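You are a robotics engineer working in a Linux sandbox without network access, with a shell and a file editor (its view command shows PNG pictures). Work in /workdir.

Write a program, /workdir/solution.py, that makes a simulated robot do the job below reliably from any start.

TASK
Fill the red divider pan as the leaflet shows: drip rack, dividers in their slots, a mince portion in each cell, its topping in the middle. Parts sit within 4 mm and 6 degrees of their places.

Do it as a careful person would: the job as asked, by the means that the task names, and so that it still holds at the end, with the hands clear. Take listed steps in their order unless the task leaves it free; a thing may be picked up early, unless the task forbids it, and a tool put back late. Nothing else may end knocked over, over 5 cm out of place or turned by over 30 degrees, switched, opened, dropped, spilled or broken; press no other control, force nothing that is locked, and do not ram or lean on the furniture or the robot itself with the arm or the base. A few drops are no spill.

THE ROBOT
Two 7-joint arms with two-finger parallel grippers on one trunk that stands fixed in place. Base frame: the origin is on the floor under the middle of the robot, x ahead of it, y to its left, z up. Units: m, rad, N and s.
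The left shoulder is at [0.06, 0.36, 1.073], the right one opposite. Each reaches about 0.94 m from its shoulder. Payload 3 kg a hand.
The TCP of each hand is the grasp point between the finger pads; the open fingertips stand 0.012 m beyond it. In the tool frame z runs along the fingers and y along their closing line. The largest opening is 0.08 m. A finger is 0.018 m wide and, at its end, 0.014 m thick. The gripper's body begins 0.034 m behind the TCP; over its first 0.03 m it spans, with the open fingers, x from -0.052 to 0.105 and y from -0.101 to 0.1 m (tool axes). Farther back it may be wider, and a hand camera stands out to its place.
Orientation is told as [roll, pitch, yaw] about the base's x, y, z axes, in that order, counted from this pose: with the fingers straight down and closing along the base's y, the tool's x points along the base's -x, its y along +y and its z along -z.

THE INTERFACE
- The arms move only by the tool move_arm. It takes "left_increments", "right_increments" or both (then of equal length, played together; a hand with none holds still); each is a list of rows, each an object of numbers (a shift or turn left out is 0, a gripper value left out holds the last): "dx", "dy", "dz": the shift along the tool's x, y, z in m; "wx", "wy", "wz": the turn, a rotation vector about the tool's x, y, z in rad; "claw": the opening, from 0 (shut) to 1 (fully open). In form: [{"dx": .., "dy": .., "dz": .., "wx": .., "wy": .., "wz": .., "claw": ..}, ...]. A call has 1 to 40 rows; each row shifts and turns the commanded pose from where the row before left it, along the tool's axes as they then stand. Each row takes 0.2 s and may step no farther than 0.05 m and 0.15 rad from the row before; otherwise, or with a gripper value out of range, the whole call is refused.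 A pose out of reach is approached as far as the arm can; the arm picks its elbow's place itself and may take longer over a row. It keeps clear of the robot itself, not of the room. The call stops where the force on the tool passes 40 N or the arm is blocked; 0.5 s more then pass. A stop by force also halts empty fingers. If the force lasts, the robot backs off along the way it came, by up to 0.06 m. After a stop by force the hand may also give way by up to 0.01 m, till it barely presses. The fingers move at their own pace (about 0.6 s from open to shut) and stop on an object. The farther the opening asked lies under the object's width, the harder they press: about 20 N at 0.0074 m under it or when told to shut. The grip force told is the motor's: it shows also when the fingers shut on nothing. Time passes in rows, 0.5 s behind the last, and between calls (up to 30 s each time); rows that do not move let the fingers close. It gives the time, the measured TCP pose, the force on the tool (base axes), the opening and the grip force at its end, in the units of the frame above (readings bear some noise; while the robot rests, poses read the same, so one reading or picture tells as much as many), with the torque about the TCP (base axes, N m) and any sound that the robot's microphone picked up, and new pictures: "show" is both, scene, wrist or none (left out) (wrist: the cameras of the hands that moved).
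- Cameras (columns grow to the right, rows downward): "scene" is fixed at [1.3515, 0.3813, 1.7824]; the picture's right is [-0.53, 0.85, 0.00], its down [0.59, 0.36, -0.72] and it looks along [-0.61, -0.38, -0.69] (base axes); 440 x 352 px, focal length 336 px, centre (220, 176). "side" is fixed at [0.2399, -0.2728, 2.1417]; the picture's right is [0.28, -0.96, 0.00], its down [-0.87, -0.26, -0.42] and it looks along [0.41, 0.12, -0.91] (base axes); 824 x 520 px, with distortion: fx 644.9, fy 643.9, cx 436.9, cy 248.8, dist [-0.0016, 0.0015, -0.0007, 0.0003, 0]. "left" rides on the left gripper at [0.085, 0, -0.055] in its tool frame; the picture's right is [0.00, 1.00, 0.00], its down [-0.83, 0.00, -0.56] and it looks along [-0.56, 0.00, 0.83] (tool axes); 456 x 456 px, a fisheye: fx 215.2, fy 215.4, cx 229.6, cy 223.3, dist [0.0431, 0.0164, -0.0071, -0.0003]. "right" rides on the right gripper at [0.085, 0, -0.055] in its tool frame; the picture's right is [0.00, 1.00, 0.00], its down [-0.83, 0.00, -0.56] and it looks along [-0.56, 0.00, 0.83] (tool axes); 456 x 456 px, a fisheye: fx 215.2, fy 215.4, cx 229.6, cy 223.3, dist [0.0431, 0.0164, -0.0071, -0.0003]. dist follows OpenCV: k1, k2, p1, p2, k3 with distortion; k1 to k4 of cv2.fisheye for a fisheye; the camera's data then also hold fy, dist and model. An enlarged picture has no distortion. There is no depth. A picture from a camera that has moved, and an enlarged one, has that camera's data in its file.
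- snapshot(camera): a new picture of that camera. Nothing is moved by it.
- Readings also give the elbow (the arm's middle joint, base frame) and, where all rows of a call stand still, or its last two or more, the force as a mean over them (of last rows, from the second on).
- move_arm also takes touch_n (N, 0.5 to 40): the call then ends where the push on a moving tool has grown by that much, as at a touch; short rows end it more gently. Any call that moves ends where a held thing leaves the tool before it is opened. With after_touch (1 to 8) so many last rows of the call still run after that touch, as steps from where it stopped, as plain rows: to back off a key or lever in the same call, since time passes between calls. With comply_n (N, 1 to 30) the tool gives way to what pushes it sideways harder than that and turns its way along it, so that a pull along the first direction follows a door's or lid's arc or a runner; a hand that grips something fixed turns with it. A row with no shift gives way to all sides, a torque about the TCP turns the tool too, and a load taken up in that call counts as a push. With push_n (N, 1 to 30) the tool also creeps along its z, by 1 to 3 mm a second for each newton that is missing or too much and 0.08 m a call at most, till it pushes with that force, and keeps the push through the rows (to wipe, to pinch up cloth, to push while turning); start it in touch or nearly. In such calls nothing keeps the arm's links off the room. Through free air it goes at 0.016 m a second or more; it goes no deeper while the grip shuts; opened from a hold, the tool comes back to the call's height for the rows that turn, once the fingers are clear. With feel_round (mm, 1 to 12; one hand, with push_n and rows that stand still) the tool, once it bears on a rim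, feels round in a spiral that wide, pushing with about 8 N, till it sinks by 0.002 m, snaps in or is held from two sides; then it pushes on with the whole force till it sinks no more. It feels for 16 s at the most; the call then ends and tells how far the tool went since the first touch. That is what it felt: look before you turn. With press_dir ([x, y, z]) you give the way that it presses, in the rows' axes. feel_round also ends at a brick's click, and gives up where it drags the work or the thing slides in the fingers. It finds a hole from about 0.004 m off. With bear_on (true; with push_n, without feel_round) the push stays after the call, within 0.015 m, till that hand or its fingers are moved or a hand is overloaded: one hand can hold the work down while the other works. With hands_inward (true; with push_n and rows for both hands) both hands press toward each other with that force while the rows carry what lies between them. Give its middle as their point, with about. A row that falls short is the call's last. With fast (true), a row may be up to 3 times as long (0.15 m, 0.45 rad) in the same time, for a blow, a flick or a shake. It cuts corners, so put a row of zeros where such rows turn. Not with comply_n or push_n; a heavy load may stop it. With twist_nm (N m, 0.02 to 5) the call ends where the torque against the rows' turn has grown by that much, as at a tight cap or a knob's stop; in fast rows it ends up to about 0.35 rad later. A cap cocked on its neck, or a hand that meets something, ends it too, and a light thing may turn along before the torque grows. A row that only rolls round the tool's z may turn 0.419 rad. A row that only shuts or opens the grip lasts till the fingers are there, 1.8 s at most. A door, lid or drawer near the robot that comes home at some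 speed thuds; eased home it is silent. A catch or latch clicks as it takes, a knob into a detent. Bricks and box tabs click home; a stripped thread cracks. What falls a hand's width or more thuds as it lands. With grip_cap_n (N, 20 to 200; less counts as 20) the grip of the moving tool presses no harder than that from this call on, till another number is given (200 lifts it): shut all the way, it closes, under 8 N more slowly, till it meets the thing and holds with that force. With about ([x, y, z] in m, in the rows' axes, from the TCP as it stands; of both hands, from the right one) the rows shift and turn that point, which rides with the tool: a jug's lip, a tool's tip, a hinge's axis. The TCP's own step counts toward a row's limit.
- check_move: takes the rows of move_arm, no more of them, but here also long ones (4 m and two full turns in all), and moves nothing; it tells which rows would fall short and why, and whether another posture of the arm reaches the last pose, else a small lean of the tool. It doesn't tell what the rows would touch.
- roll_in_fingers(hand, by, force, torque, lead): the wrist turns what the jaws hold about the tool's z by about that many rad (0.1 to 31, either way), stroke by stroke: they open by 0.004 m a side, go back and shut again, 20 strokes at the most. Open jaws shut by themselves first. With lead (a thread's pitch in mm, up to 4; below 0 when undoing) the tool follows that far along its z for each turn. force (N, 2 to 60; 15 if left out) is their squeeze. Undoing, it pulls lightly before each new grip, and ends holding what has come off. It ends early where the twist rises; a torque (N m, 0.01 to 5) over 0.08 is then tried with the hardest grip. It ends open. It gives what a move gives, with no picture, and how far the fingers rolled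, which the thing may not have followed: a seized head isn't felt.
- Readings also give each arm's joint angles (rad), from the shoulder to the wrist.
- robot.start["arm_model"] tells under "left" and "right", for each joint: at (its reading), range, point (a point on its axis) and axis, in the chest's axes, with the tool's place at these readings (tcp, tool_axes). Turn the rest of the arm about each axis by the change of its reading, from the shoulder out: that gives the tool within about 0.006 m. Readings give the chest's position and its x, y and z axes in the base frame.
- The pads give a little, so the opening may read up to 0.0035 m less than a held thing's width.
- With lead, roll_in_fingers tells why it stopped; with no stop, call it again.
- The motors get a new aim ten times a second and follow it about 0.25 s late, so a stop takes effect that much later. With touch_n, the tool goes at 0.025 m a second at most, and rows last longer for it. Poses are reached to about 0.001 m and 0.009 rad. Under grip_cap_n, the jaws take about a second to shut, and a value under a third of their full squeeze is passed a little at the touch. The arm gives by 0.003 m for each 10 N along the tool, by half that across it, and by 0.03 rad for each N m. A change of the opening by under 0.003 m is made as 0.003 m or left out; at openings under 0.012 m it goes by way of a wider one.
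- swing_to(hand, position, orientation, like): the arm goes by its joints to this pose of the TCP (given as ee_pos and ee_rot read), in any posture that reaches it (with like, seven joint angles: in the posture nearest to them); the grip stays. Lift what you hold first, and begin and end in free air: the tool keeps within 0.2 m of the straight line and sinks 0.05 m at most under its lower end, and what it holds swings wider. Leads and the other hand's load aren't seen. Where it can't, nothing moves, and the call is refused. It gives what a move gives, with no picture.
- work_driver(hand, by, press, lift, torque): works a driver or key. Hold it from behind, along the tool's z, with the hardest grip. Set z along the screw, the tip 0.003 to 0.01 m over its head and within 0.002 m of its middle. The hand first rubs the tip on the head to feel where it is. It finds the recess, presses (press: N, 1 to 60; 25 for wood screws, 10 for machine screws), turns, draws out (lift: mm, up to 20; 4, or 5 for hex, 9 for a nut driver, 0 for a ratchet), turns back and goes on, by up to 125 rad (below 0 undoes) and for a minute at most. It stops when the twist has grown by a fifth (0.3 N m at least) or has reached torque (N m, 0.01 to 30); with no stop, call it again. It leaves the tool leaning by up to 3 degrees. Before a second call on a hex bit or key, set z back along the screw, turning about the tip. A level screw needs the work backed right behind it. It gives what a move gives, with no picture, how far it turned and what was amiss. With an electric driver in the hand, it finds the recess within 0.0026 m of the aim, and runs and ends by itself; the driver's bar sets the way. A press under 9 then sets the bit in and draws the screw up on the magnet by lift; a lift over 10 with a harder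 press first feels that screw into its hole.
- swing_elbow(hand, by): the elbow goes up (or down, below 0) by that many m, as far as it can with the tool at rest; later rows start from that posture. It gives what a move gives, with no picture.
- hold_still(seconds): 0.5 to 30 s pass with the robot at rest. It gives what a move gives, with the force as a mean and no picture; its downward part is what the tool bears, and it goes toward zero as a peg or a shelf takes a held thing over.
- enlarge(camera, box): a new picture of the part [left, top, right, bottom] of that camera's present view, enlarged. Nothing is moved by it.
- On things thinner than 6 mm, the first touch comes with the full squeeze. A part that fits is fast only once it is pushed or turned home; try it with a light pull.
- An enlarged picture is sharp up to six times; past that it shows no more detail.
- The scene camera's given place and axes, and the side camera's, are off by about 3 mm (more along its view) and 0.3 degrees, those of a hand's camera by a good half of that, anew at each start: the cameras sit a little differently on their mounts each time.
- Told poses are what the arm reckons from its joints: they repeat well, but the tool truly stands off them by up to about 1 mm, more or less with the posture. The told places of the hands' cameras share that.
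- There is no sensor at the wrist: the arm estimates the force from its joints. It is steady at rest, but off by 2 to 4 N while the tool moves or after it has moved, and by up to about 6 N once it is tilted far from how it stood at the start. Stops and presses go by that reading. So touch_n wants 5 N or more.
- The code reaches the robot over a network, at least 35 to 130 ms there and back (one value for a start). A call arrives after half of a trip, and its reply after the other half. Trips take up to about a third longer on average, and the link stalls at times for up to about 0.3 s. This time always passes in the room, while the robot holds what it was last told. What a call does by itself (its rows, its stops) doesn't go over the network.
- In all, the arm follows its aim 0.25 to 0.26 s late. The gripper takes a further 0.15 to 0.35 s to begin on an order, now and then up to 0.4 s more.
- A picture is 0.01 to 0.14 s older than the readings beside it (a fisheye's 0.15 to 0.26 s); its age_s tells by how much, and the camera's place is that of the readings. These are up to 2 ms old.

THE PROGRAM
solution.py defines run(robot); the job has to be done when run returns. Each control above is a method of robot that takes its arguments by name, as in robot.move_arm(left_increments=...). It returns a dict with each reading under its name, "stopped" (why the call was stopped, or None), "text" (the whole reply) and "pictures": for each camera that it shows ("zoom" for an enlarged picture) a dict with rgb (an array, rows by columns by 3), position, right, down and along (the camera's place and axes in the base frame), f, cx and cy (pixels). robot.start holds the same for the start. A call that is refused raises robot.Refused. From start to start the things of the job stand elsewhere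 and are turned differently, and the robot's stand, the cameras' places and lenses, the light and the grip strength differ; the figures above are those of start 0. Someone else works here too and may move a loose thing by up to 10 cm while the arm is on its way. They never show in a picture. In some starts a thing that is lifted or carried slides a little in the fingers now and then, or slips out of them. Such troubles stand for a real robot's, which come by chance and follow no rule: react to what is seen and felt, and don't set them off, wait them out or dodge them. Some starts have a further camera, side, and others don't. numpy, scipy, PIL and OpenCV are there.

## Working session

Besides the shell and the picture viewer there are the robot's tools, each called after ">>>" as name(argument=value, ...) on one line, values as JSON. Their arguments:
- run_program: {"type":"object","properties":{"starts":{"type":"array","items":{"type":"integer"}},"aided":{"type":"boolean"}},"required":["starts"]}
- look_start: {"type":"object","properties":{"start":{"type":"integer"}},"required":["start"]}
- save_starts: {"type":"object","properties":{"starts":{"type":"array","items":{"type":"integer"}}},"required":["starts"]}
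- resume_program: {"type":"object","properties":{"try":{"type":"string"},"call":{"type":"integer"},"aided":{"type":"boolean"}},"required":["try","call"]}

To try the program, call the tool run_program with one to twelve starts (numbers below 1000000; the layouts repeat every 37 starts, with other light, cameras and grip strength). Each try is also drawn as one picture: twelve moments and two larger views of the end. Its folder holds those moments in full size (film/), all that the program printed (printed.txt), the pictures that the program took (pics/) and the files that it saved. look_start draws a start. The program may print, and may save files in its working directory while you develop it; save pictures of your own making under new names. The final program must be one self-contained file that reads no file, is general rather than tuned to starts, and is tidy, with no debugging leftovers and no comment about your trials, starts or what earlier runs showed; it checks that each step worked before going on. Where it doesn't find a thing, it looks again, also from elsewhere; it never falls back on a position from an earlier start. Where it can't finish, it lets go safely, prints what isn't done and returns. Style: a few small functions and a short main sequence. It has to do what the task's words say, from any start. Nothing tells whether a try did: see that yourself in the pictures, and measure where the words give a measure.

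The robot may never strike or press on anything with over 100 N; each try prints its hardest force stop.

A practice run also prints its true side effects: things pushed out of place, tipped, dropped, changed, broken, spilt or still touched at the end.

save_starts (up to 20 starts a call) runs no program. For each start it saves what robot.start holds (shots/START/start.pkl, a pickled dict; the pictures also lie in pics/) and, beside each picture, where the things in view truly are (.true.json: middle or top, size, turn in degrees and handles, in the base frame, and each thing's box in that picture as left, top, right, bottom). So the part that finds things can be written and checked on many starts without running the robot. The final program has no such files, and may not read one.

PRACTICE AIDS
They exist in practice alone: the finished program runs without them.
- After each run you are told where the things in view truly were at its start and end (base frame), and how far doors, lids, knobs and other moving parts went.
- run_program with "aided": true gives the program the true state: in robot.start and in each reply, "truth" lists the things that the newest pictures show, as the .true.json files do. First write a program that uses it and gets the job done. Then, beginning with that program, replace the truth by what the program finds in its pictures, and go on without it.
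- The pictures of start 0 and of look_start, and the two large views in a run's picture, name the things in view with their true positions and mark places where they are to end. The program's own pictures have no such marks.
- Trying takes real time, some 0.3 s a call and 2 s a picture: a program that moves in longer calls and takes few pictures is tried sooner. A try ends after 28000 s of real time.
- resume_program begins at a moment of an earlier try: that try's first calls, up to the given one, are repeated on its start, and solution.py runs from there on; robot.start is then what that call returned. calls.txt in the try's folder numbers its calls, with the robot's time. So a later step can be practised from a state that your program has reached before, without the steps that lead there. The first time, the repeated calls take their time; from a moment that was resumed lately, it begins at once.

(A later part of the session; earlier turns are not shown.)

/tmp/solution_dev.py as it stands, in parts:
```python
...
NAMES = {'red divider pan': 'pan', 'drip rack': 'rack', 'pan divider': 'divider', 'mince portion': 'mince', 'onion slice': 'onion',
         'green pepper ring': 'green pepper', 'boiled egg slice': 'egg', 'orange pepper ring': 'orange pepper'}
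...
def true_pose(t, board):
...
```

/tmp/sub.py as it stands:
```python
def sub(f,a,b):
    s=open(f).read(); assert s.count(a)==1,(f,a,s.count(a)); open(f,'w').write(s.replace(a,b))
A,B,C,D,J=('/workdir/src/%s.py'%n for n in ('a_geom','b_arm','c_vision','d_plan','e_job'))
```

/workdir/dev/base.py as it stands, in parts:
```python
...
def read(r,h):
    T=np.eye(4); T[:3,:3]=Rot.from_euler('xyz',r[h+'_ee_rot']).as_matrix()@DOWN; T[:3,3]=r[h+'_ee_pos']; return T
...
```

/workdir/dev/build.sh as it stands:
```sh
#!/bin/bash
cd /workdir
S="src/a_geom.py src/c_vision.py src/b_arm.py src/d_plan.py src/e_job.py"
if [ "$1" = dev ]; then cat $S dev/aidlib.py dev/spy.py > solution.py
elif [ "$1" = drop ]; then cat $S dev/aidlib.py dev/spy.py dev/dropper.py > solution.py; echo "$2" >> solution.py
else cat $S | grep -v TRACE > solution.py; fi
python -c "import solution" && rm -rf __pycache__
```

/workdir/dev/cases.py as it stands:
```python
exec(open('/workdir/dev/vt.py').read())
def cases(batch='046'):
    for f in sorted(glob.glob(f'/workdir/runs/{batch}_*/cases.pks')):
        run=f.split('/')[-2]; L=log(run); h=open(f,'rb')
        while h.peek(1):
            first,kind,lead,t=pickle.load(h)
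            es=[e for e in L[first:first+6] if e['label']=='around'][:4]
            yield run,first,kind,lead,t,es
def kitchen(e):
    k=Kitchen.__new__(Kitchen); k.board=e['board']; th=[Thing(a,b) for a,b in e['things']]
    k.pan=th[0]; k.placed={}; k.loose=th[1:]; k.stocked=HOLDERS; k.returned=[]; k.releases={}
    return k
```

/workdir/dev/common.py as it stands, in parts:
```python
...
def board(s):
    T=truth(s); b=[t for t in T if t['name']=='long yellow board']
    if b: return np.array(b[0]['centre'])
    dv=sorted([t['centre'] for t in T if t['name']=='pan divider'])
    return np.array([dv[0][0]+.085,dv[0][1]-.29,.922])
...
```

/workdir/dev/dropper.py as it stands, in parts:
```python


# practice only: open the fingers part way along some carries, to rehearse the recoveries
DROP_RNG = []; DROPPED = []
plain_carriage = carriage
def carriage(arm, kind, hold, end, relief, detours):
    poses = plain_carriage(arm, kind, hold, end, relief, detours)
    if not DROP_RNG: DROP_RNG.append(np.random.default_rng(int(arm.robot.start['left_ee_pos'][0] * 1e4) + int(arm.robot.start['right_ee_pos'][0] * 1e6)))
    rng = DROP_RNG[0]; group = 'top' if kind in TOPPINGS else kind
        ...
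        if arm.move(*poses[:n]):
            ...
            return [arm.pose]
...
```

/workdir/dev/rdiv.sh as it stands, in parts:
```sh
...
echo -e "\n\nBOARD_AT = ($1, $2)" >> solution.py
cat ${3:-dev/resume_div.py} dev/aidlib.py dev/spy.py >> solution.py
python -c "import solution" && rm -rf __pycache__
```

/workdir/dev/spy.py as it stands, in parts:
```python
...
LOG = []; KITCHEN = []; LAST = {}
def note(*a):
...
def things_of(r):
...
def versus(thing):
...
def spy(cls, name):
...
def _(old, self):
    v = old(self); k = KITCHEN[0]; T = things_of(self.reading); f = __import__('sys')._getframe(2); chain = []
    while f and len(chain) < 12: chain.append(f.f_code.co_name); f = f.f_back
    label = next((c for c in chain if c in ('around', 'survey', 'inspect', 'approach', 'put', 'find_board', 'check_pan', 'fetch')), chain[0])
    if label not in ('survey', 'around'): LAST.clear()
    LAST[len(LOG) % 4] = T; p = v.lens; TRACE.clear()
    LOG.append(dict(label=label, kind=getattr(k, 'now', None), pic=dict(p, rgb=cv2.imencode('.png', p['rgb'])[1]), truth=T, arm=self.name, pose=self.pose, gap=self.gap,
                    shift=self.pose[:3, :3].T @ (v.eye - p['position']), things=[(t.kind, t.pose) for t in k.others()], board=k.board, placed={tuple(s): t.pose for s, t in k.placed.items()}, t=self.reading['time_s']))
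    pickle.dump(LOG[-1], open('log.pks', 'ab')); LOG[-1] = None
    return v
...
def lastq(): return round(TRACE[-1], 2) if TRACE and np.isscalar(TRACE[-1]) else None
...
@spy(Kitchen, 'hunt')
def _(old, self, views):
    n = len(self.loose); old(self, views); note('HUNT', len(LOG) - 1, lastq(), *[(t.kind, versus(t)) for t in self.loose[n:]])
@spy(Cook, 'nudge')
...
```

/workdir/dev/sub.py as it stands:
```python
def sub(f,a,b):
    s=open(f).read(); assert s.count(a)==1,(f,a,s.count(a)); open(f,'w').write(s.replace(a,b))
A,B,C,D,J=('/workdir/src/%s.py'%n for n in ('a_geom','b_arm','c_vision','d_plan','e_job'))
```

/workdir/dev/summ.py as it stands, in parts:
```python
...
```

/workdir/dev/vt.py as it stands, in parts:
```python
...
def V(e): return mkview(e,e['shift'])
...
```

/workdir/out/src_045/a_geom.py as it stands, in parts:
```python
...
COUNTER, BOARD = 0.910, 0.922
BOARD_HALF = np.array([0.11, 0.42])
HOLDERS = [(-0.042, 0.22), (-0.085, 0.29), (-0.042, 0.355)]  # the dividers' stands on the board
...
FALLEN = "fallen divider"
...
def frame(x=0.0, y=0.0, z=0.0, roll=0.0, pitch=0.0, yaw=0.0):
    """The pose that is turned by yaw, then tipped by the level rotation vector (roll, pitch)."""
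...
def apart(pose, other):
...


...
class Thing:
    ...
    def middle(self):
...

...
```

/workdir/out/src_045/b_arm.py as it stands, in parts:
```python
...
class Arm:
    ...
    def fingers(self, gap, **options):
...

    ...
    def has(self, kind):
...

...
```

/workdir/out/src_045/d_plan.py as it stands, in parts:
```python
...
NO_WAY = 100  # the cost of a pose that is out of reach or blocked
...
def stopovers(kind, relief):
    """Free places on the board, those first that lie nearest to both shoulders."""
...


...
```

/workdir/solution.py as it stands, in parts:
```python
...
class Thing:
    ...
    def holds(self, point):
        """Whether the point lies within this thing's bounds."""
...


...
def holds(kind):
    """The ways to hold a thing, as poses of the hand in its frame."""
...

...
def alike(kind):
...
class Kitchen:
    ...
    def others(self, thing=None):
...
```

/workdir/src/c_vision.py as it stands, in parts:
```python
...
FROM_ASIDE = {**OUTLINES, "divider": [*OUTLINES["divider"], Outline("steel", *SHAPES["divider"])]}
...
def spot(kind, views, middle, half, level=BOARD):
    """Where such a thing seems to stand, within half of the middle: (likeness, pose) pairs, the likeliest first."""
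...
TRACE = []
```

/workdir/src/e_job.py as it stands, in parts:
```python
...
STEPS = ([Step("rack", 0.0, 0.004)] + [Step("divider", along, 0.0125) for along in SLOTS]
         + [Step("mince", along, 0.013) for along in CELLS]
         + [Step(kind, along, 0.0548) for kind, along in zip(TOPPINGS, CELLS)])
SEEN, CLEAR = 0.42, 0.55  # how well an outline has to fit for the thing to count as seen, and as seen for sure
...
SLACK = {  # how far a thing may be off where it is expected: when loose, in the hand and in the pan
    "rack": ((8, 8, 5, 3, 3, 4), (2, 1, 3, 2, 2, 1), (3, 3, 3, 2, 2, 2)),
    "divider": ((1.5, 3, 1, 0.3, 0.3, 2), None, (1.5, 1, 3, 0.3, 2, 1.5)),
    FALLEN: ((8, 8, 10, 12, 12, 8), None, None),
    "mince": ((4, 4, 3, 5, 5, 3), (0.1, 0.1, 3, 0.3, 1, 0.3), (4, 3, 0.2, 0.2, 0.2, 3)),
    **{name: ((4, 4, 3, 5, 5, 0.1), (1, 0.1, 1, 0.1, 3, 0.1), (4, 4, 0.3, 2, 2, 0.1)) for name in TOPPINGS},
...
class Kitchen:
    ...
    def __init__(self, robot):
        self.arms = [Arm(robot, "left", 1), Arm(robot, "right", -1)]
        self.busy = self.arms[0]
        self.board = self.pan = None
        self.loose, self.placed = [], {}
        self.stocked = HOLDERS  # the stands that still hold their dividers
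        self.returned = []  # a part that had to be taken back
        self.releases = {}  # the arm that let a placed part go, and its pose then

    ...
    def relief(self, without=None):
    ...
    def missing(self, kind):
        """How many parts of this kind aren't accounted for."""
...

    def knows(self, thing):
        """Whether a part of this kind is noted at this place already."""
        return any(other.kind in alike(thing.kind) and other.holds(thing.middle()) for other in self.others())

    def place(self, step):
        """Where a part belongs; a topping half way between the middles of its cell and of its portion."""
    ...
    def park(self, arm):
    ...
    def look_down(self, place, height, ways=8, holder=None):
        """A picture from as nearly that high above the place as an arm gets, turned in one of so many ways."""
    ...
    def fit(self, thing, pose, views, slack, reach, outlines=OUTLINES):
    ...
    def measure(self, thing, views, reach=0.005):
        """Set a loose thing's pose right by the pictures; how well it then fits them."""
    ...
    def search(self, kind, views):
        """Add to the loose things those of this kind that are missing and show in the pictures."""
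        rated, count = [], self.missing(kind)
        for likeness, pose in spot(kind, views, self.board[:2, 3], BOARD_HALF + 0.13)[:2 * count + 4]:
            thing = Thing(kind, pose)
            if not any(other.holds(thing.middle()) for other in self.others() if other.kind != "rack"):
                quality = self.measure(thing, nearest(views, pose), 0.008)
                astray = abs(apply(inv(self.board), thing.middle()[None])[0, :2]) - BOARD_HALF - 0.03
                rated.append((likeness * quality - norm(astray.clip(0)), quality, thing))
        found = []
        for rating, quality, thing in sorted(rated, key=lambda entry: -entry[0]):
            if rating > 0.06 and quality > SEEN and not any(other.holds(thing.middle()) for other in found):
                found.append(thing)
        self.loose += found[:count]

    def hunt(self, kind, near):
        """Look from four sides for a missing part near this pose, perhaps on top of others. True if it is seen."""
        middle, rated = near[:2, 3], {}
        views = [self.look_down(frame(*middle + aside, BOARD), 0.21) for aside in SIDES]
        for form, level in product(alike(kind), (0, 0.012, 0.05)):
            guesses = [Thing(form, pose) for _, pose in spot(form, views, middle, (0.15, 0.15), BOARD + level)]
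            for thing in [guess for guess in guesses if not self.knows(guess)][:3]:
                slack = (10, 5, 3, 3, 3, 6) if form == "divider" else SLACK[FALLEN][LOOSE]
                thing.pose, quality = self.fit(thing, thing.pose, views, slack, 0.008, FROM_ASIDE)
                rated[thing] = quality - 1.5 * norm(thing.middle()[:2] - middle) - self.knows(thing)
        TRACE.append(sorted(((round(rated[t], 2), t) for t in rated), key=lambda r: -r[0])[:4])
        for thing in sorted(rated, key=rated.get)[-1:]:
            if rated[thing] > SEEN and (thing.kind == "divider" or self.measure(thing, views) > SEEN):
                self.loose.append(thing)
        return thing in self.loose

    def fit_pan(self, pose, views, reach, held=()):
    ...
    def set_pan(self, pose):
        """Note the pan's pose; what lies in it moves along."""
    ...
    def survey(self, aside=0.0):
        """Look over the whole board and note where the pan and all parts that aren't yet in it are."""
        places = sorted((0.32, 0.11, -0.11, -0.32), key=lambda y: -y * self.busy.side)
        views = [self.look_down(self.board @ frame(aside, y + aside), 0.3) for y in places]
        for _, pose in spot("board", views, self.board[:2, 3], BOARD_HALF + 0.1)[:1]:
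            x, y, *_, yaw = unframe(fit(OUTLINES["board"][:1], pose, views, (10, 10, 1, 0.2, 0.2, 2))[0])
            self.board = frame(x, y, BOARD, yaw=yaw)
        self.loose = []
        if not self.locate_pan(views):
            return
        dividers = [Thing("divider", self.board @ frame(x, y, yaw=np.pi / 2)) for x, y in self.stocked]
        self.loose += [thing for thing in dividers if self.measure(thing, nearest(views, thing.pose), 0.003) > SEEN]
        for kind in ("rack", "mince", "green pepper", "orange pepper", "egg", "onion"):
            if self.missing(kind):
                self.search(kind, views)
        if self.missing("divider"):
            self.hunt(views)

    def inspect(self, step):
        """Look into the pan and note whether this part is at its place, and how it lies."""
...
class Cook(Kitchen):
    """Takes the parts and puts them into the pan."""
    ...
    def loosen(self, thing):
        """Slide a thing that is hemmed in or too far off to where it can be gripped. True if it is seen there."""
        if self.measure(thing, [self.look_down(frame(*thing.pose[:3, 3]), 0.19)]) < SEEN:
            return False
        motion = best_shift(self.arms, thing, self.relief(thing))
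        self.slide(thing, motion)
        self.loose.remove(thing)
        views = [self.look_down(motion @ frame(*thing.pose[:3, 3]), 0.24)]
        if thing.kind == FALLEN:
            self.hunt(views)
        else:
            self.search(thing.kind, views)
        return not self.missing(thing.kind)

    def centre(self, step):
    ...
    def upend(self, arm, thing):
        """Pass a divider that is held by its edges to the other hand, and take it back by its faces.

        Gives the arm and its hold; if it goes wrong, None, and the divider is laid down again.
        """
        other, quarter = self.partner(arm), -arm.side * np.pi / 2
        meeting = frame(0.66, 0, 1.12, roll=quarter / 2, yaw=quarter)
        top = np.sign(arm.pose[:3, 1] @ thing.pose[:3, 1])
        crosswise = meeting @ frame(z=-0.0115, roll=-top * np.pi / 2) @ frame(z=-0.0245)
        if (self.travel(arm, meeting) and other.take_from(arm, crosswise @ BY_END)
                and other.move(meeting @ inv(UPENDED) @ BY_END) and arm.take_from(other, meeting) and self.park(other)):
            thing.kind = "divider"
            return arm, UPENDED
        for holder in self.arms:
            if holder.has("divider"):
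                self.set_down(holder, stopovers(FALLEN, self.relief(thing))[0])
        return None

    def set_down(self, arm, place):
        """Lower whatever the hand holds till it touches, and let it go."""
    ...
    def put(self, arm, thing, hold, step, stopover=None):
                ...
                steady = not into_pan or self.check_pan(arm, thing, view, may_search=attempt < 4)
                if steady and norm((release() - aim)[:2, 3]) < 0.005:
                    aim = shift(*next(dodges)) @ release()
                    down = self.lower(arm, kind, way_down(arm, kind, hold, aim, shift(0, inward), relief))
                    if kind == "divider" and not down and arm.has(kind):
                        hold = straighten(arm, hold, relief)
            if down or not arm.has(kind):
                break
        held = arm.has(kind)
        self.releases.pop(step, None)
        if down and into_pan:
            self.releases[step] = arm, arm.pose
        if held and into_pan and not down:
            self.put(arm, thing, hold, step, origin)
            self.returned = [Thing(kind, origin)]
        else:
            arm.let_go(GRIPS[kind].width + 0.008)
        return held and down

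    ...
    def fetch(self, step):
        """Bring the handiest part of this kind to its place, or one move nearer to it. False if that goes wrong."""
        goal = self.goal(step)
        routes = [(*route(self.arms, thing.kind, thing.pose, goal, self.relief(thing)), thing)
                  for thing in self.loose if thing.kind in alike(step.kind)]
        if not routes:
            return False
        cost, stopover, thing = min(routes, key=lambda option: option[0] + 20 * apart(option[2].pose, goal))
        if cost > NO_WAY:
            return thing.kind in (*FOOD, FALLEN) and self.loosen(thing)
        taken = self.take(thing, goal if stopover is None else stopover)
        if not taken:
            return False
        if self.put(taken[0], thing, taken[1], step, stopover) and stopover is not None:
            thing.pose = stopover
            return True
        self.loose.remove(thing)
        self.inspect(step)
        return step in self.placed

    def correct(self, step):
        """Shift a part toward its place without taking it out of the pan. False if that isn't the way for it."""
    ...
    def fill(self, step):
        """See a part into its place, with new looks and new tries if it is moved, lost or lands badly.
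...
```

```bash
cd /workdir; cat > /tmp/e.py <<'E'
exec(open('dev/sub.py').read())
sub(J,'''        self.returned = []  # a part that had to be taken back
''','''        self.handled = []  # the part that was reached for last
''')
sub(J,'''        """Add to the loose things those of this kind that are missing and show in the pictures."""
        rated, count = [], self.missing(kind)
        for likeness, pose in spot(kind, views, self.board[:2, 3], BOARD_HALF + 0.13)[:2 * count + 4]:''',
'''        """The missing parts of this kind that show in the pictures."""
        rated, count = [], self.missing(kind)
        for likeness, pose in spot(kind, views, self.board[:2, 3], BOARD_HALF + 0.13)[:2 * count + 4] if count else ():''')
sub(J,'''        self.loose += found[:count]
''','''        return found[:count]
''')
sub(J,'''        for thing in sorted(rated, key=rated.get)[-1:]:
            if rated[thing] > SEEN and (thing.kind == "divider" or self.measure(thing, views) > SEEN):
                self.loose.append(thing)
        return thing in self.loose
''','''        best = max(rated, key=rated.get, default=None)
        if best and rated[best] > 0.5 and (best.kind == "divider" or self.measure(best, views) > SEEN):
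            self.loose.append(best)
        return best in self.loose
''')
sub(J,'''            if self.missing(kind):
                self.search(kind, views)
        if self.missing("divider"):
            self.hunt(views)
''','''            self.loose += self.search(kind, views)
        for thing in self.handled + self.search(FALLEN, views) + [Thing("divider", self.board @ frame(*HOLDERS[1]))]:
            if self.missing(thing.kind):
                self.hunt(thing.kind, frame(aside, aside) @ thing.pose)
''')
sub(J,'''        self.loose.remove(thing)
        views = [self.look_down(motion @ frame(*thing.pose[:3, 3]), 0.24)]
        if thing.kind == FALLEN:
            self.hunt(views)
        else:
            self.search(thing.kind, views)
        return not self.missing(thing.kind)
''','''        self.loose.remove(thing)
        return self.hunt(thing.kind, motion @ thing.pose)
''')
sub(J,'''        for holder in self.arms:
            if holder.has("divider"):
                self.set_down(holder, stopovers(FALLEN, self.relief(thing))[0])
''','''        for holder in self.arms:
            if holder.has("divider"):
                thing.pose = stopovers(FALLEN, self.relief(thing))[0]
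                self.set_down(holder, thing.pose)
''')
sub(J,'''        held = arm.has(kind)
''','''        held, thing.pose = arm.has(kind), arm.pose @ inv(hold)
''')
sub(J,'''            self.returned = [Thing(kind, origin)]
''','')
sub(J,'''        if cost > NO_WAY:
            return thing.kind in''','''        self.handled = [thing]
        if cost > NO_WAY:
            return thing.kind in''')
sub(J,'''        self.inspect(step)
        return step in self.placed

''','''        self.inspect(step)
        return step in self.placed or self.hunt(thing.kind, thing.pose)

''')
sub('dev/spy.py','''def _(old, self, views):
    n = len(self.loose); old(self, views); note('HUNT', len(LOG) - 1, lastq(), *[(t.kind, versus(t)) for t in self.loose[n:]])''',
'''def _(old, self, kind, near):
    n = len(self.loose); r = old(self, kind, near)
    note('HUNT', len(LOG) - 1, kind, near[:3, 3] * 1000, r, *[(t.kind, versus(t)) for t in self.loose[n:]], [(q, t.kind, (t.middle() * 1000).round().tolist()) for x in TRACE if isinstance(x, list) for q, t in x]); return r''')
sub('dev/spy.py',"('around', 'survey', 'inspect'","('around', 'hunt', 'survey', 'inspect'")
sub('dev/spy.py',"if label not in ('survey', 'around')","if label not in ('survey', 'around', 'hunt')")
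E
python /tmp/e.py; cat dev/rdiv.sh; cat dev/resume_div.py; sed -n 55,75p runs/045_start108/calls.txt | cut -c1-200;  sed -n 176,190p runs/045_start109/calls.txt | cut -c1-200
```

```text
#!/bin/bash
# dev/rdiv.sh x y : build a resume program for the divider steps
cd /workdir
cat src/a_geom.py src/c_vision.py src/b_arm.py src/d_plan.py src/e_job.py > solution.py
echo -e "\n\nBOARD_AT = ($1, $2)" >> solution.py
cat ${3:-dev/resume_div.py} dev/aidlib.py dev/spy.py >> solution.py
python -c "import solution" && rm -rf __pycache__
def run(robot):
    cook = Cook(robot); cook.now = 'divider'
    cook.board = frame(*BOARD_AT, BOARD) if BOARD_AT[0] else None
    if not cook.board is not None: cook.find_board()
    cook.look_down(cook.board @ frame(0, .25), .3)
    T = things_of(cook.busy.reading); cook.board = true_board(T)
    cook.stocked = [h for h in HOLDERS if any(NAMES.get(t['name']) == 'divider' and norm((cook.board @ frame(*h, .0245))[:3, 3] - t['centre']) < .005 for t in T)]
    hunt = cook.hunt; cook.hunt = lambda views: None
    cook.survey()
    for step in STEPS[:4]:
        cook.inspect(step)
    cook.hunt = hunt
    cook.survey()
    for step in STEPS[1:4]:
        note('FILL', step.along, cook.fill(step))
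    for arm in cook.arms: cook.park(arm)
55 137.5 s move_arm
56 139.1 s move_arm
57 143.7 s move_arm
58 145.3 s move_arm
59 147.8 s move_arm
60 149.4 s move_arm
61 152.0 s move_arm
62 153.6 s move_arm
63 155.9 s move_arm
64 157.5 s move_arm
65 181.5 s move_arm
66 183.2 s move_arm
67 185.6 s move_arm
68 187.3 s move_arm
69 191.5 s move_arm
70 193.1 s move_arm
71 195.4 s move_arm
72 197.1 s move_arm
73 201.6 s move_arm
74 203.2 s move_arm
75 208.3 s move_arm
176 465.6 s move_arm
177 467.3 s move_arm
178 469.8 s move_arm
179 471.4 s move_arm
180 473.9 s move_arm
181 475.5 s move_arm
182 482.2 s move_arm
183 485.7 s move_arm
184 487.3 s move_arm
185 496.9 s move_arm
186 498.5 s move_arm
187 502.6 s move_arm
188 504.2 s move_arm
189 506.5 s move_arm
190 508.1 s move_arm
```

```bash
cd /workdir; cat > /tmp/e.py <<'E'
exec(open('dev/sub.py').read())
sub(J,'''    def knows(self, thing):
        """Whether a part of this kind is noted at this place already."""
        return any(other.kind in alike(thing.kind) and other.holds(thing.middle()) for other in self.others())
''','''    def rules_out(self, thing):
        """Whether such a part is noted at this place already, or would lie too deep in the pan for a grip."""
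        kinds = alike(thing.kind) + ("pan",) * (thing.kind in ("mince", FALLEN))
        return any(other.kind in kinds and other.holds(thing.middle()) for other in self.others())
''')
s=open(J).read().replace('self.knows(','self.rules_out('); open(J,'w').write(s)
E
python /tmp/e.py; dev/build.sh; awk 'length>120' solution.py; wc -l solution.py; dev/build.sh dev
```

```text
1268 solution.py
```

>>> run_program(starts=[108,109], aided=true)

```text
start 108: the program ran to its end; ended at 543 s after 277 calls; force stops 0; side effects: none; picture: runs/047_start108/film.png
truly, at the start (base frame, m): red divider pan middle [0.632, 0.249, 0.953], turned -91.0 degrees; drip rack middle [0.66, 0.615, 0.96], turned -108.0 degrees; pan divider middle [0.568, 0.579, 0.946], turned -91.0 degrees; pan divider middle [0.566, 0.444, 0.946], turned -91.0 degrees; pan divider middle [0.524, 0.515, 0.946], turned -91.0 degrees; mince portion middle [0.703, 0.059, 0.943], turned 97.0 degrees; onion slice middle [0.551, -0.059, 0.927], turned 142.0 degrees; mince portion middle [0.654, -0.015, 0.943], turned -94.0 degrees; green pepper ring middle [0.555, 0.039, 0.927], turned -60.0 degrees; mince portion middle [0.654, -0.091, 0.943], turned -90.0 degrees; boiled egg slice middle [0.521, -0.15, 0.927], turned 7.0 degrees; mince portion middle [0.653, -0.167, 0.943], turned -92.0 degrees; orange pepper ring middle [0.508, 0.161, 0.927], turned 97.0 degrees; trivet middle [0.575, -0.38, 0.919], turned -85.0 degrees; long yellow board middle [0.606, 0.224, 0.922], turned -91.0 degrees; wooden spatula middle [0.89, -0.11, 0.916], turned -6.0 degrees
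truly, at the end (base frame, m): red divider pan middle [0.636, 0.249, 0.953], turned -91.0 degrees; drip rack middle [0.637, 0.249, 0.968], turned -90.0 degrees; pan divider middle [0.634, 0.194, 0.959], turned -1.0 degrees; pan divider middle [0.636, 0.303, 0.959], turned 0.0 degrees; pan divider middle [0.635, 0.249, 0.959], turned -1.0 degrees; mince portion middle [0.636, 0.33, 0.956], turned 90.0 degrees; onion slice middle [0.638, 0.331, 0.982], turned 139.0 degrees; mince portion middle [0.634, 0.168, 0.956], turned -91.0 degrees; green pepper ring middle [0.636, 0.277, 0.982], turned -76.0 degrees; mince portion middle [0.636, 0.277, 0.956], turned -90.0 degrees; boiled egg slice middle [0.636, 0.222, 0.982], turned 7.0 degrees; mince portion middle [0.635, 0.221, 0.956], turned 89.0 degrees; orange pepper ring middle [0.635, 0.166, 0.982], turned 22.0 degrees; trivet middle [0.575, -0.38, 0.919], turned -85.0 degrees; dial middle [0.54, -0.73, 0.958], turned to 0.0 degrees (shut 0.0, open 355.0); kitchen timer middle [0.54, -0.73, 0.927], turned -105.0 degrees
truly, parts that move: dial turns from 0 (shut) to 355 (open) degrees: 0 at the start, 0 to 0 on the way, 0 at the end

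start 109: the program ran to its end; ended at 799 s after 372 calls; force stops 0; side effects: none; picture: runs/047_start109/film.png
truly, at the start (base frame, m): red divider pan middle [0.74, 0.135, 0.953], turned -90.0 degrees; drip rack middle [0.765, 0.41, 0.964], turned -90.0 degrees; pan divider middle [0.673, 0.465, 0.946], turned -90.0 degrees; pan divider middle [0.673, 0.33, 0.946], turned -90.0 degrees; pan divider middle [0.63, 0.4, 0.946], turned -90.0 degrees; mince portion middle [0.765, -0.052, 0.943], turned -88.0 degrees; onion slice middle [0.629, -0.201, 0.927], turned 159.0 degrees; mince portion middle [0.765, -0.128, 0.943], turned -93.0 degrees; green pepper ring middle [0.601, 0.156, 0.926], turned 63.0 degrees; mince portion middle [0.765, -0.204, 0.943], turned -89.0 degrees; boiled egg slice middle [0.631, -0.02, 0.927], turned 171.0 degrees; mince portion middle [0.765, -0.28, 0.943], turned -91.0 degrees; orange pepper ring middle [0.633, 0.058, 0.927], turned -12.0 degrees; long yellow board middle [0.715, 0.11, 0.922], turned -90.0 degrees; trivet middle [0.675, -0.48, 0.919], turned -85.0 degrees
truly, at the end (base frame, m): red divider pan middle [0.741, 0.136, 0.953], turned -90.0 degrees; drip rack middle [0.742, 0.135, 0.968], turned -91.0 degrees; pan divider middle [0.742, 0.081, 0.959], turned 0.0 degrees; pan divider middle [0.743, 0.19, 0.959], turned 0.0 degrees; pan divider middle [0.742, 0.136, 0.959], turned 0.0 degrees; mince portion middle [0.741, 0.055, 0.956], turned -91.0 degrees; onion slice middle [0.742, 0.217, 0.982], turned 128.0 degrees; mince portion middle [0.74, 0.216, 0.956], turned -90.0 degrees; green pepper ring middle [0.741, 0.163, 0.982], turned -33.0 degrees; mince portion middle [0.74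, 0.161, 0.956], turned -91.0 degrees; boiled egg slice middle [0.74, 0.106, 0.982], turned -175.0 degrees; mince portion middle [0.74, 0.107, 0.956], turned -91.0 degrees; orange pepper ring middle [0.74, 0.054, 0.982], turned 79.0 degrees; trivet middle [0.675, -0.48, 0.919], turned -85.0 degrees
```

```bash
cd /workdir; python dev/summ.py 047; grep -h -E "HUNT|LOST|SURVEY|BAD|BLOCK|STOP" runs/047_start108/notes.txt | cut -c1-330; echo; grep -h -E "HUNT|LOST|SURVEY|BAD|BLOCK|STOP|SLIDE|RELAY" runs/047_start109/notes.txt | cut -c1-330
```

```text
start108 12 [2.1 0.3 0.  1. ] mince 82 SURVEY=1 SLID:min=2 LOST:min=1 HUNT:=1 NUDG:egg=1 
start109 12 [2.7 0.3 0.  1. ] egg -28 SURVEY=2 SLID:min=3 PAN=1 LOST:min=1 HUNT:=2 NUDG:oni=1 NUDG:gre=1 NUDG:ora=1 
22 SURVEY 5 missing []
168 STOP  the force on the tool changed by  [634.3, 194.3, 990.4] 1.2 35.7
169 STOP  the force on the tool changed by  [634.3, 194.3, 990.3] 1.2 35.4
241 STOP  the held thing left the tool; the [649.5, 52.6, 1049.4] 44.5 0.2
244 LOST mince
249 BAD 23 mince 28 0.35 unseen true [-1.4, 53.5, 0.0] 0 1
264 HUNT 27 mince [649.28, 52.54, 1012.9] True ('mince', 'err[-0.3, -0.6, 0.4] tilt 0/0 yaw -0.3') [(np.float64(0.84), 'mince', [656.0, 35.0, 945.0]), (np.float64(0.83), 'mince', [656.0, 35.0, 945.0]), (np.float64(0.83), 'mince', [656.0, 35.0, 945.0]), (np.float64(0.3), 'mince', [677.0, 56.0, 947.0])]
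362 BAD 36 mince -82 0.74 [3.9, 1.7, -0.1] [-0.0, 0.0, 2.0] true [3.4, 2.5, 0.0] 0 1
462 STOP  the force on the tool changed by  [635.7, 220.4, 991.3] 39.2 4.3

34 SURVEY 5 missing []
158 STOP  the force on the tool changed by  [740.2, 137.2, 988.7] 1.6 21.7
159 STOP  the force on the tool changed by  [740.2, 137.0, 988.6] 1.6 21.9
244 SLIDE mince [0.26, 1.61]
309 SLIDE mince [0.72, 1.47]
367 STOP  the held thing left the tool; the [756.3, -137.2, 1014.6] 44.5 0.0
371 LOST mince
375 BAD 29 mince -28 0.34 unseen true [-1.0, 53.5, 0.0] 0 -1
391 HUNT 33 mince [756.22, -137.31, 975.78] True ('mince', 'err[-1.0, -0.3, -0.7] tilt 0/0 yaw 0.3') [(np.float64(0.74), 'mince', [761.0, -196.0, 943.0]), (np.float64(0.74), 'mince', [761.0, -195.0, 943.0]), (np.float64(0.74), 'mince', [761.0, -195.0, 944.0]), (np.float64(0.68), 'mince', [761.0, -196.0, 944.0])]
408 STOP  the held thing left the tool; the [760.8, -194.8, 980.0] 44.5 0.1
435 SURVEY 38 missing []
486 SLIDE mince [-27.0, -46.77]
520 HUNT 46 mince [737.35, -99.26, 921.5] True ('mince', 'err[-0.2, -1.1, -0.7] tilt 0/0 yaw 0.3') [(np.float64(0.87), 'mince', [737.0, -99.0, 944.0]), (np.float64(0.87), 'mince', [737.0, -99.0, 944.0]), (np.float64(0.87), 'mince', [737.0, -99.0, 944.0]), (np.float64(0.87), 'mince', [737.0, -99.0, 944.0])]
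750 BAD 64 orange pepper -82 0.71 [1.0, -5.1, 0.0] [-0.0, -0.0, 0.0] true [0.0, -3.5, -0.3] 0 -0
```

```bash
cd /workdir; cat > dev/resume_odd.py <<'E'
def run(robot):
    cook = Cook(robot); cook.now = 'odd'; T = {}
    for arm in cook.arms: arm.fingers(.08)
    for x, y in ((.62, .5), (.66, .2), (.66, -.12)):
        cook.look_down(frame(x, y, BOARD), .33); T.update({(t['name'], *np.round(t['centre'], 2)): t for t in things_of(cook.busy.reading)})
    T = list(T.values()); P = [t for t in T if t['name'] == 'red divider pan'][0]
    cook.board = frame(.606, .224, BOARD, yaw=np.radians(-1)) if P['centre'][1] > .2 else frame(.715, .11, BOARD)
    cook.set_pan(true_pose(P, cook.board)); odd = None
    for t in T:
        kind = NAMES.get(t['name'])
        if kind in (None, 'pan'): continue
        thing = Thing(kind, true_pose(t, cook.board))
        steps = [s for s in STEPS if s.kind == kind and apart(cook.place(s), thing.pose) < .008]
        if steps: cook.placed[steps[0]] = thing
        elif thing.pose[2, 3] > BOARD + .006: odd = t; note('ODD', t)
        else: cook.loose.append(thing)
    cook.stocked = [h for h in HOLDERS if any(t.kind == 'divider' and apart(cook.board @ frame(*h), t.pose) < .005 for t in cook.loose)]
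    kind = NAMES[odd['name']]; cook.handled = [Thing(kind, frame(*np.add(odd['centre'], (.01, -.03, 0))))]
    cook.hunt(kind, cook.handled[0].pose)
    for step in STEPS:
        if step.kind == kind and step not in cook.placed: note('FILL', step.along, cook.fill(step))
    for arm in cook.arms: cook.park(arm)
E
dev/rdiv.sh 0 0 dev/resume_odd.py
```

```text
(no output)
```

>>> resume_program(try="045_start108", call=64, aided=true)

```text
start 108: the program ran to its end; ended at 367 s after 79 calls; force stops 0; side effects: none; picture: runs/048_start108/film.png
truly, at the start (base frame, m): red divider pan middle [0.632, 0.249, 0.953], turned -91.0 degrees; drip rack middle [0.66, 0.615, 0.96], turned -108.0 degrees; pan divider middle [0.568, 0.579, 0.946], turned -91.0 degrees; pan divider middle [0.566, 0.444, 0.946], turned -91.0 degrees; pan divider middle [0.524, 0.515, 0.946], turned -91.0 degrees; mince portion middle [0.703, 0.059, 0.943], turned 97.0 degrees; onion slice middle [0.551, -0.059, 0.927], turned 142.0 degrees; mince portion middle [0.654, -0.015, 0.943], turned -94.0 degrees; green pepper ring middle [0.555, 0.039, 0.927], turned -60.0 degrees; mince portion middle [0.654, -0.091, 0.943], turned -90.0 degrees; boiled egg slice middle [0.521, -0.15, 0.927], turned 7.0 degrees; mince portion middle [0.653, -0.167, 0.943], turned -92.0 degrees; orange pepper ring middle [0.508, 0.161, 0.927], turned 97.0 degrees; trivet middle [0.575, -0.38, 0.919], turned -85.0 degrees; long yellow board middle [0.606, 0.224, 0.922], turned -91.0 degrees; wooden spatula middle [0.89, -0.11, 0.916], turned -6.0 degrees
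truly, at the end (base frame, m): red divider pan middle [0.637, 0.249, 0.953], turned -91.0 degrees; drip rack middle [0.638, 0.25, 0.968], turned -90.0 degrees; pan divider middle [0.636, 0.25, 0.959], turned -1.0 degrees; pan divider middle [0.637, 0.304, 0.959], turned 0.0 degrees; pan divider middle [0.636, 0.195, 0.959], turned -1.0 degrees; mince portion middle [0.703, 0.059, 0.943], turned 97.0 degrees; onion slice middle [0.551, -0.059, 0.927], turned 142.0 degrees; mince portion middle [0.654, -0.015, 0.943], turned -94.0 degrees; green pepper ring middle [0.555, 0.039, 0.927], turned -60.0 degrees; mince portion middle [0.654, -0.091, 0.943], turned -90.0 degrees; boiled egg slice middle [0.521, -0.15, 0.927], turned 7.0 degrees; mince portion middle [0.653, -0.167, 0.943], turned -92.0 degrees; orange pepper ring middle [0.508, 0.161, 0.927], turned 97.0 degrees; trivet middle [0.575, -0.38, 0.919], turned -85.0 degrees; dial middle [0.54, -0.73, 0.958], turned to 0.0 degrees (shut 0.0, open 355.0); kitchen timer middle [0.54, -0.73, 0.927], turned -105.0 degrees
truly, parts that move: dial turns from 0 (shut) to 355 (open) degrees: 0 at the start, 0 to 0 on the way, 0 at the end
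```

>>> resume_program(try="045_start109", call=184, aided=true)

```text
start 109: the program ran to its end; ended at 810 s after 128 calls; force stops 0; side effects: none; picture: runs/049_start109/film.png
truly, at the start (base frame, m): red divider pan middle [0.74, 0.135, 0.953], turned -90.0 degrees; drip rack middle [0.765, 0.41, 0.964], turned -90.0 degrees; pan divider middle [0.673, 0.465, 0.946], turned -90.0 degrees; pan divider middle [0.673, 0.33, 0.946], turned -90.0 degrees; pan divider middle [0.63, 0.4, 0.946], turned -90.0 degrees; mince portion middle [0.765, -0.052, 0.943], turned -88.0 degrees; onion slice middle [0.629, -0.201, 0.927], turned 159.0 degrees; mince portion middle [0.765, -0.128, 0.943], turned -93.0 degrees; green pepper ring middle [0.601, 0.156, 0.926], turned 63.0 degrees; mince portion middle [0.765, -0.204, 0.943], turned -89.0 degrees; boiled egg slice middle [0.631, -0.02, 0.927], turned 171.0 degrees; mince portion middle [0.765, -0.28, 0.943], turned -91.0 degrees; orange pepper ring middle [0.633, 0.058, 0.927], turned -12.0 degrees; long yellow board middle [0.715, 0.11, 0.922], turned -90.0 degrees; trivet middle [0.675, -0.48, 0.919], turned -85.0 degrees
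truly, at the end (base frame, m): red divider pan middle [0.743, 0.135, 0.953], turned -90.0 degrees; drip rack middle [0.744, 0.135, 0.968], turned -89.0 degrees; pan divider middle [0.745, 0.081, 0.959], turned 0.0 degrees; pan divider middle [0.744, 0.19, 0.959], turned 0.0 degrees; pan divider middle [0.744, 0.136, 0.959], turned 0.0 degrees; mince portion middle [0.743, 0.054, 0.956], turned -89.0 degrees; onion slice middle [0.629, -0.201, 0.927], turned 159.0 degrees; mince portion middle [0.742, 0.216, 0.956], turned -90.0 degrees; green pepper ring middle [0.601, 0.155, 0.926], turned 60.0 degrees; mince portion middle [0.742, 0.109, 0.956], turned 90.0 degrees; boiled egg slice middle [0.631, -0.02, 0.927], turned 171.0 degrees; mince portion middle [0.742, 0.162, 0.956], turned -90.0 degrees; orange pepper ring middle [0.633, 0.058, 0.927], turned -12.0 degrees; trivet middle [0.675, -0.48, 0.919], turned -85.0 degrees
```

```bash
cd /workdir; cut -c1-260 runs/048_start108/notes.txt; echo; cut -c1-260 runs/049_start109/notes.txt
```

```text
180 ODD {'name': 'pan divider', 'centre': [0.523, 0.469, 0.958], 'size': [0.104, 0.002, 0.049], 'yaw': -76.0, 'tilt': 0, 'foot_top_z': [0.934, 0.983]}
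199 HUNT 6 divider [533.0, 439.0, 958.0] False [(np.float64(0.09), 'divider', [701.0, 480.0, 948.0]), (np.float64(0.06), 'divider', [702.0, 543.0, 948.0]), (np.float64(0.05), 'divider', [697.0, 412.0, 952.0]), (np.float64(-0.01), 'fallen divider', [446.0, 309.
218 pre 7 divider 0.73 err[-0.7, 0.1, -0.1] tilt 0/0 yaw 0.3
222 pinch left 1.6 35.7 lean [-0.0, 0.0, -91.0]
229 held 8 None [-0.0, -0.0, 0.0] [-0.0, 0.0, 0.0] err[-0.7, -0.2, -1.2] tilt 0/1 yaw -0.1
229 pan True 0.7 [-0.19, 0.2] err[-0.2, 0.2, 0.0] tilt 0/0 yaw -0.2
244 PUT 9 divider 0 0.91 [-0.1, 0.3, 0.7] [0.0, -0.0, 0.0] true [-1.0, 1.0, 0.0] 0 0
244 FILL 0.0 True
293 HUNT 17 divider [634.09, 249.7, 934.7] False [(np.float64(0.07), 'divider', [476.0, 230.0, 997.0]), (np.float64(0.07), 'divider', [473.0, 271.0, 994.0]), (np.float64(0.07), 'fallen divider', [484.0, 358.0, 940.0]), (np.float64(0.04), 'fallen divider', [482
318 HUNT 21 divider [524.73, 514.33, 922.0] True ('divider', 'err[-0.2, -0.7, 0.1] tilt 1/0 yaw 0.6') [(np.float64(0.54), 'divider', [523.0, 468.0, 958.0]), (np.float64(0.11), 'divider', [398.0, 599.0, 985.0]), (np.float64(0.11), 'divider', [355.0, 544.0, 989.
318 SURVEY 21 missing []
336 pre 22 divider 0.58 err[-0.2, -0.8, 0.3] tilt 1/0 yaw 0.3
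340 pinch left 1.6 35.8 lean [-1.0, 1.0, -76.0]
348 held 23 None [-0.0, 0.0, 0.0] [0.0, 0.0, 0.0] err[-0.6, -0.5, -0.4] tilt 0/0 yaw -0.3
348 pan True 0.71 [-0.45, 1.0] err[-0.4, 0.6, 0.0] tilt 0/0 yaw -0.4
362 PUT 24 divider -54 0.92 [-0.2, -0.0, 0.3] [-0.0, -0.0, -0.0] true [-0.1, 0.5, 0.0] 0 0
362 FILL -0.05 True
367 cpu 50.93 219

503 ODD {'name': 'mince portion', 'centre': [0.737, -0.022, 0.982], 'size': [0.047, 0.09, 0.042], 'yaw': -90.0, 'tilt': 21, 'foot_top_z': [0.952, 1.012]}
518 pre 6 mince 0.84 err[0.3, 1.0, 1.1] tilt 18/21 yaw 0.8
518 HUNT 6 mince [747.0, -52.0, 982.0] True ('mince', 'err[0.3, 1.0, 1.1] tilt 18/21 yaw 0.8') [(np.float64(0.66), 'mince', [737.0, -21.0, 985.0]), (np.float64(0.66), 'mince', [737.0, -21.0, 985.0]), (np.float64(0.66), 'mince', [737.0, -21.0, 985.0]), (np.floa
553 pre 7 mince 0.75 err[-3.3, -1.0, -0.9] tilt 0/0 yaw 0.2
562 pinch right 46.0 3.8 lean [-0.0, -30.0, 179.0]
570 held 8 0.57 [-0.1, 0.0, -1.3] [-0.0, 0.0, 0.0] err[-3.7, -0.1, -2.4] tilt 1/1 yaw 0.0
574 PAN False None [-2.29, -0.48] err[-2.3, -0.5, 0.0] tilt 0/0 yaw 0.3
580 held 10 0.64 [-0.2, 0.0, 0.0] [-0.0, 1.0, 0.0] err[-2.6, -0.5, -2.0] tilt 1/0 yaw 0.4
580 pan True 0.82 [-1.11, -0.31] err[-3.4, -0.8, 0.0] tilt 0/0 yaw 0.7
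590 PUT 11 mince 28 0.72 [-0.1, -0.7, -0.2] [-0.0, 0.0, 1.0] true [-1.0, -0.5, 0.0] 0 0
590 FILL 0.03 True
596 pre 12 mince 0.85 err[-0.8, 0.2, -1.3] tilt 19/21 yaw 1.1
596 SLIDE mince [-46.77, -27.0]
631 pre 16 mince 0.76 err[-1.2, -0.1, 0.0] tilt 49/48 yaw -0.0
631 HUNT 16 mince [690.42, -55.59, 960.83] True ('mince', 'err[-1.2, -0.1, 0.0] tilt 49/48 yaw -0.0') [(np.float64(0.68), 'mince', [702.0, -46.0, 966.0]), (np.float64(0.48), 'mince', [707.0, -47.0, 961.0]), (np.float64(0.3), 'mince', [757.0, -50.0, 979.0]), (n
650 pre 17 mince 0.82 err[-0.9, 0.3, -0.0] tilt 49/48 yaw 0.7
659 pinch left 46.0 3.8 lean [-2.0, -39.0, 178.0]
671 held 18 0.67 [0.2, 0.0, -1.0] [-0.0, -0.0, -0.0] err[1.8, -0.1, -0.8] tilt 0/0 yaw 0.1
671 pan True 0.77 [1.06, 1.96] err[1.0, 1.6, 0.0] tilt 0/0 yaw -0.0
684 PUT 19 mince -28 0.74 [0.0, 1.3, 0.3] [0.0, 0.0, 0.0] true [-1.0, 1.5, 0.0] 0 0
684 FILL -0.03 True
693 pre 20 mince 0.9 err[0.7, 0.4, 0.3] tilt 0/0 yaw 0.5
693 SLIDE mince [-27.0, -46.77]
736 pre 24 mince 0.86 err[-1.1, -0.5, -0.6] tilt 0/0 yaw 0.5
736 HUNT 24 mince [744.69, -100.35, 922.35] True ('mince', 'err[-1.1, -0.5, -0.6] tilt 0/0 yaw 0.5') [(np.float64(0.87), 'mince', [743.0, -101.0, 944.0]), (np.float64(0.87), 'mince', [743.0, -101.0, 944.0]), (np.float64(0.87), 'mince', [743.0, -101.0, 944.0]),
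747 pre 25 mince 0.81 err[-1.4, 0.1, -0.5] tilt 0/0 yaw 0.4
756 pinch right 46.0 4.0 lean [1.0, -20.0, -176.0]
761 held 26 0.71 [-0.2, 0.0, 0.1] [-0.0, 0.0, -0.0] err[-1.2, -0.3, -0.5] tilt 1/0 yaw 0.4
761 PAN True 0.91 [-2.53, -1.6] err[-2.2, 0.1, 0.0] tilt 0/0 yaw -0.2
774 PUT 27 mince -82 0.76 [-1.3, 1.0, -0.1] [-0.0, 0.0, -1.0] true [-1.0, 2.5, 0.0] 0 0
774 SLIDE mince [1.29, -0.95]
802 PUT 28 mince -82 0.79 [0.7, 0.2, -0.0] [-0.0, 0.0, 1.0] true [0.0, 1.5, 0.0] 0 1
802 FILL -0.08 True
810 cpu 42.1 182
```

```bash
cd /workdir; cat > dev/t_rank.py <<'E'
exec(open('/workdir/dev/cases.py').read())
L=log('048_start108'); t={'centre':[0.523,0.469,0.958],'tilt':0}
extra=[('108',3,'divider',np.array([.533,.439,.958]),t,L[3:7]),('108',18,'divider',np.array([.5247,.5143,.922]),t,L[18:22])]
for run,first,kind,lead,t,es in extra+[c for c in cases() if c[2]=='divider']:
    form='divider' if t['tilt']<45 else FALLEN
    k=kitchen(es[0]); views=[V(e) for e in es]; out=[]
    for level in (0,.012):
        sp=[(l,p) for l,p in spot(form,views,lead[:2],(.15,.15),BOARD+level) if not k.rules_out(Thing(form,p))]
        d=[norm(p[:2,3]-t['centre'][:2]) for l,p in sp]; i=int(np.argmin(d)); l,p=sp[i]
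        r2=sum(a-1.0*norm(b[:2,3]-lead[:2])>l-1.0*norm(p[:2,3]-lead[:2]) for a,b in sp)
        th=Thing(form,p); th.pose,q=k.fit(th,p,views,(10,5,3,3,3,6) if form=='divider' else SLACK[FALLEN][0],.008,FROM_ASIDE); TRACE.clear()
        out.append('rank %2d/%2d l%.2f top%.2f d%2.0f q%.2f e%2.0f'%(i,r2,l,sp[0][0],1000*d[i],q,norm(th.middle()-t['centre'])*1000))
    print(run[-3:],first,form[:3],' | '.join(out),flush=True)
E
python dev/t_rank.py
```

```text
108 3 div rank 10/ 3 l0.27 top0.42 d 7 q0.62 e 2 | rank  4/ 0 l0.43 top0.54 d 3 q0.62 e 1
108 18 div rank 15/ 3 l0.27 top0.49 d 1 q0.61 e 1 | rank  1/ 0 l0.41 top0.44 d 1 q0.60 e 1
t60 10 fal rank  0/ 0 l0.69 top0.69 d 2 q0.92 e 2 | rank  0/ 0 l0.82 top0.82 d 2 q0.92 e 2
t60 15 div rank 12/ 0 l0.25 top0.40 d 2 q0.69 e 1 | rank  1/ 0 l0.42 top0.44 d 1 q0.68 e 1
t60 20 fal rank  0/ 0 l0.89 top0.89 d 2 q0.98 e 2 | rank  0/ 0 l0.68 top0.68 d 3 q0.98 e 2
t61 10 fal rank  0/ 0 l0.80 top0.80 d 1 q0.96 e 1 | rank  0/ 0 l0.84 top0.84 d 1 q0.96 e 1
t61 15 fal rank 34/ 9 l0.33 top0.80 d 1 q0.48 e 1 | rank 15/ 8 l0.27 top0.51 d 1 q0.48 e 1
t61 20 div rank  0/ 0 l0.57 top0.57 d 3 q0.73 e 1 | rank 17/ 0 l0.31 top0.43 d 7 q0.73 e 1
t62 15 fal rank  0/ 0 l0.57 top0.57 d 2 q0.94 e 2 | rank  0/ 0 l0.72 top0.72 d 2 q0.94 e 2
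t62 20 fal rank 91/80 l0.24 top0.74 d 1 q0.41 e 2 | rank 92/92 l0.20 top0.81 d 1 q0.41 e 2
t62 25 fal rank  0/ 0 l0.86 top0.86 d 2 q0.94 e 1 | rank  0/ 0 l0.75 top0.75 d 2 q0.94 e 1
t63 10 fal rank  0/ 0 l0.84 top0.84 d 1 q0.97 e 1 | rank  0/ 0 l0.67 top0.67 d 1 q0.97 e 1
t63 15 fal rank  0/ 0 l0.65 top0.65 d 2 q0.88 e 1 | rank  0/ 0 l0.78 top0.78 d 1 q0.88 e 1
t63 20 fal rank 62/57 l0.23 top0.65 d39 q0.32 e39 | rank  1/ 1 l0.55 top0.55 d 3 q0.76 e 3
t64 10 fal rank  0/ 0 l0.70 top0.70 d 1 q0.94 e 0 | rank  0/ 0 l0.82 top0.82 d 1 q0.94 e 0
t64 15 fal rank  8/ 8 l0.36 top0.73 d 1 q0.55 e 2 | rank 32/ 7 l0.31 top0.51 d 1 q0.55 e 2
t64 20 div rank 16/ 0 l0.31 top0.40 d 7 q0.81 e 1 | rank  0/ 0 l0.51 top0.51 d 1 q0.81 e 1
t65 10 div rank  9/ 0 l0.31 top0.40 d 1 q0.82 e 1 | rank  0/ 0 l0.54 top0.54 d 3 q0.83 e 2
t65 15 div rank 10/ 1 l0.31 top0.48 d 3 q0.75 e 1 | rank  2/ 0 l0.48 top0.63 d 1 q0.74 e 1
t65 20 fal rank 10/35 l0.37 top0.51 d384 q0.28 e1001 | rank 11/33 l0.35 top0.57 d387 q0.29 e1001
t66 10 fal rank 36/27 l0.31 top0.52 d13 q0.16 e15 | rank 57/32 l0.32 top0.51 d11 q0.12 e16
t66 15 div rank 17/ 0 l0.31 top0.40 d 1 q0.63 e 2 | rank  0/ 0 l0.53 top0.53 d 1 q0.63 e 2
t66 20 fal rank  0/ 0 l0.90 top0.90 d 2 q0.97 e 1 | rank  0/ 0 l0.72 top0.72 d 1 q0.97 e 1
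t67 10 fal rank  0/ 0 l0.78 top0.78 d 2 q0.96 e 1 | rank  0/ 0 l0.79 top0.79 d 2 q0.96 e 1
t67 15 fal rank  1/ 1 l0.51 top0.61 d 2 q0.78 e 1 | rank  0/ 0 l0.66 top0.66 d 1 q0.78 e 0
t67 20 fal rank  0/ 0 l0.63 top0.63 d 1 q0.80 e 1 | rank  0/ 0 l0.57 top0.57 d 1 q0.80 e 1
```

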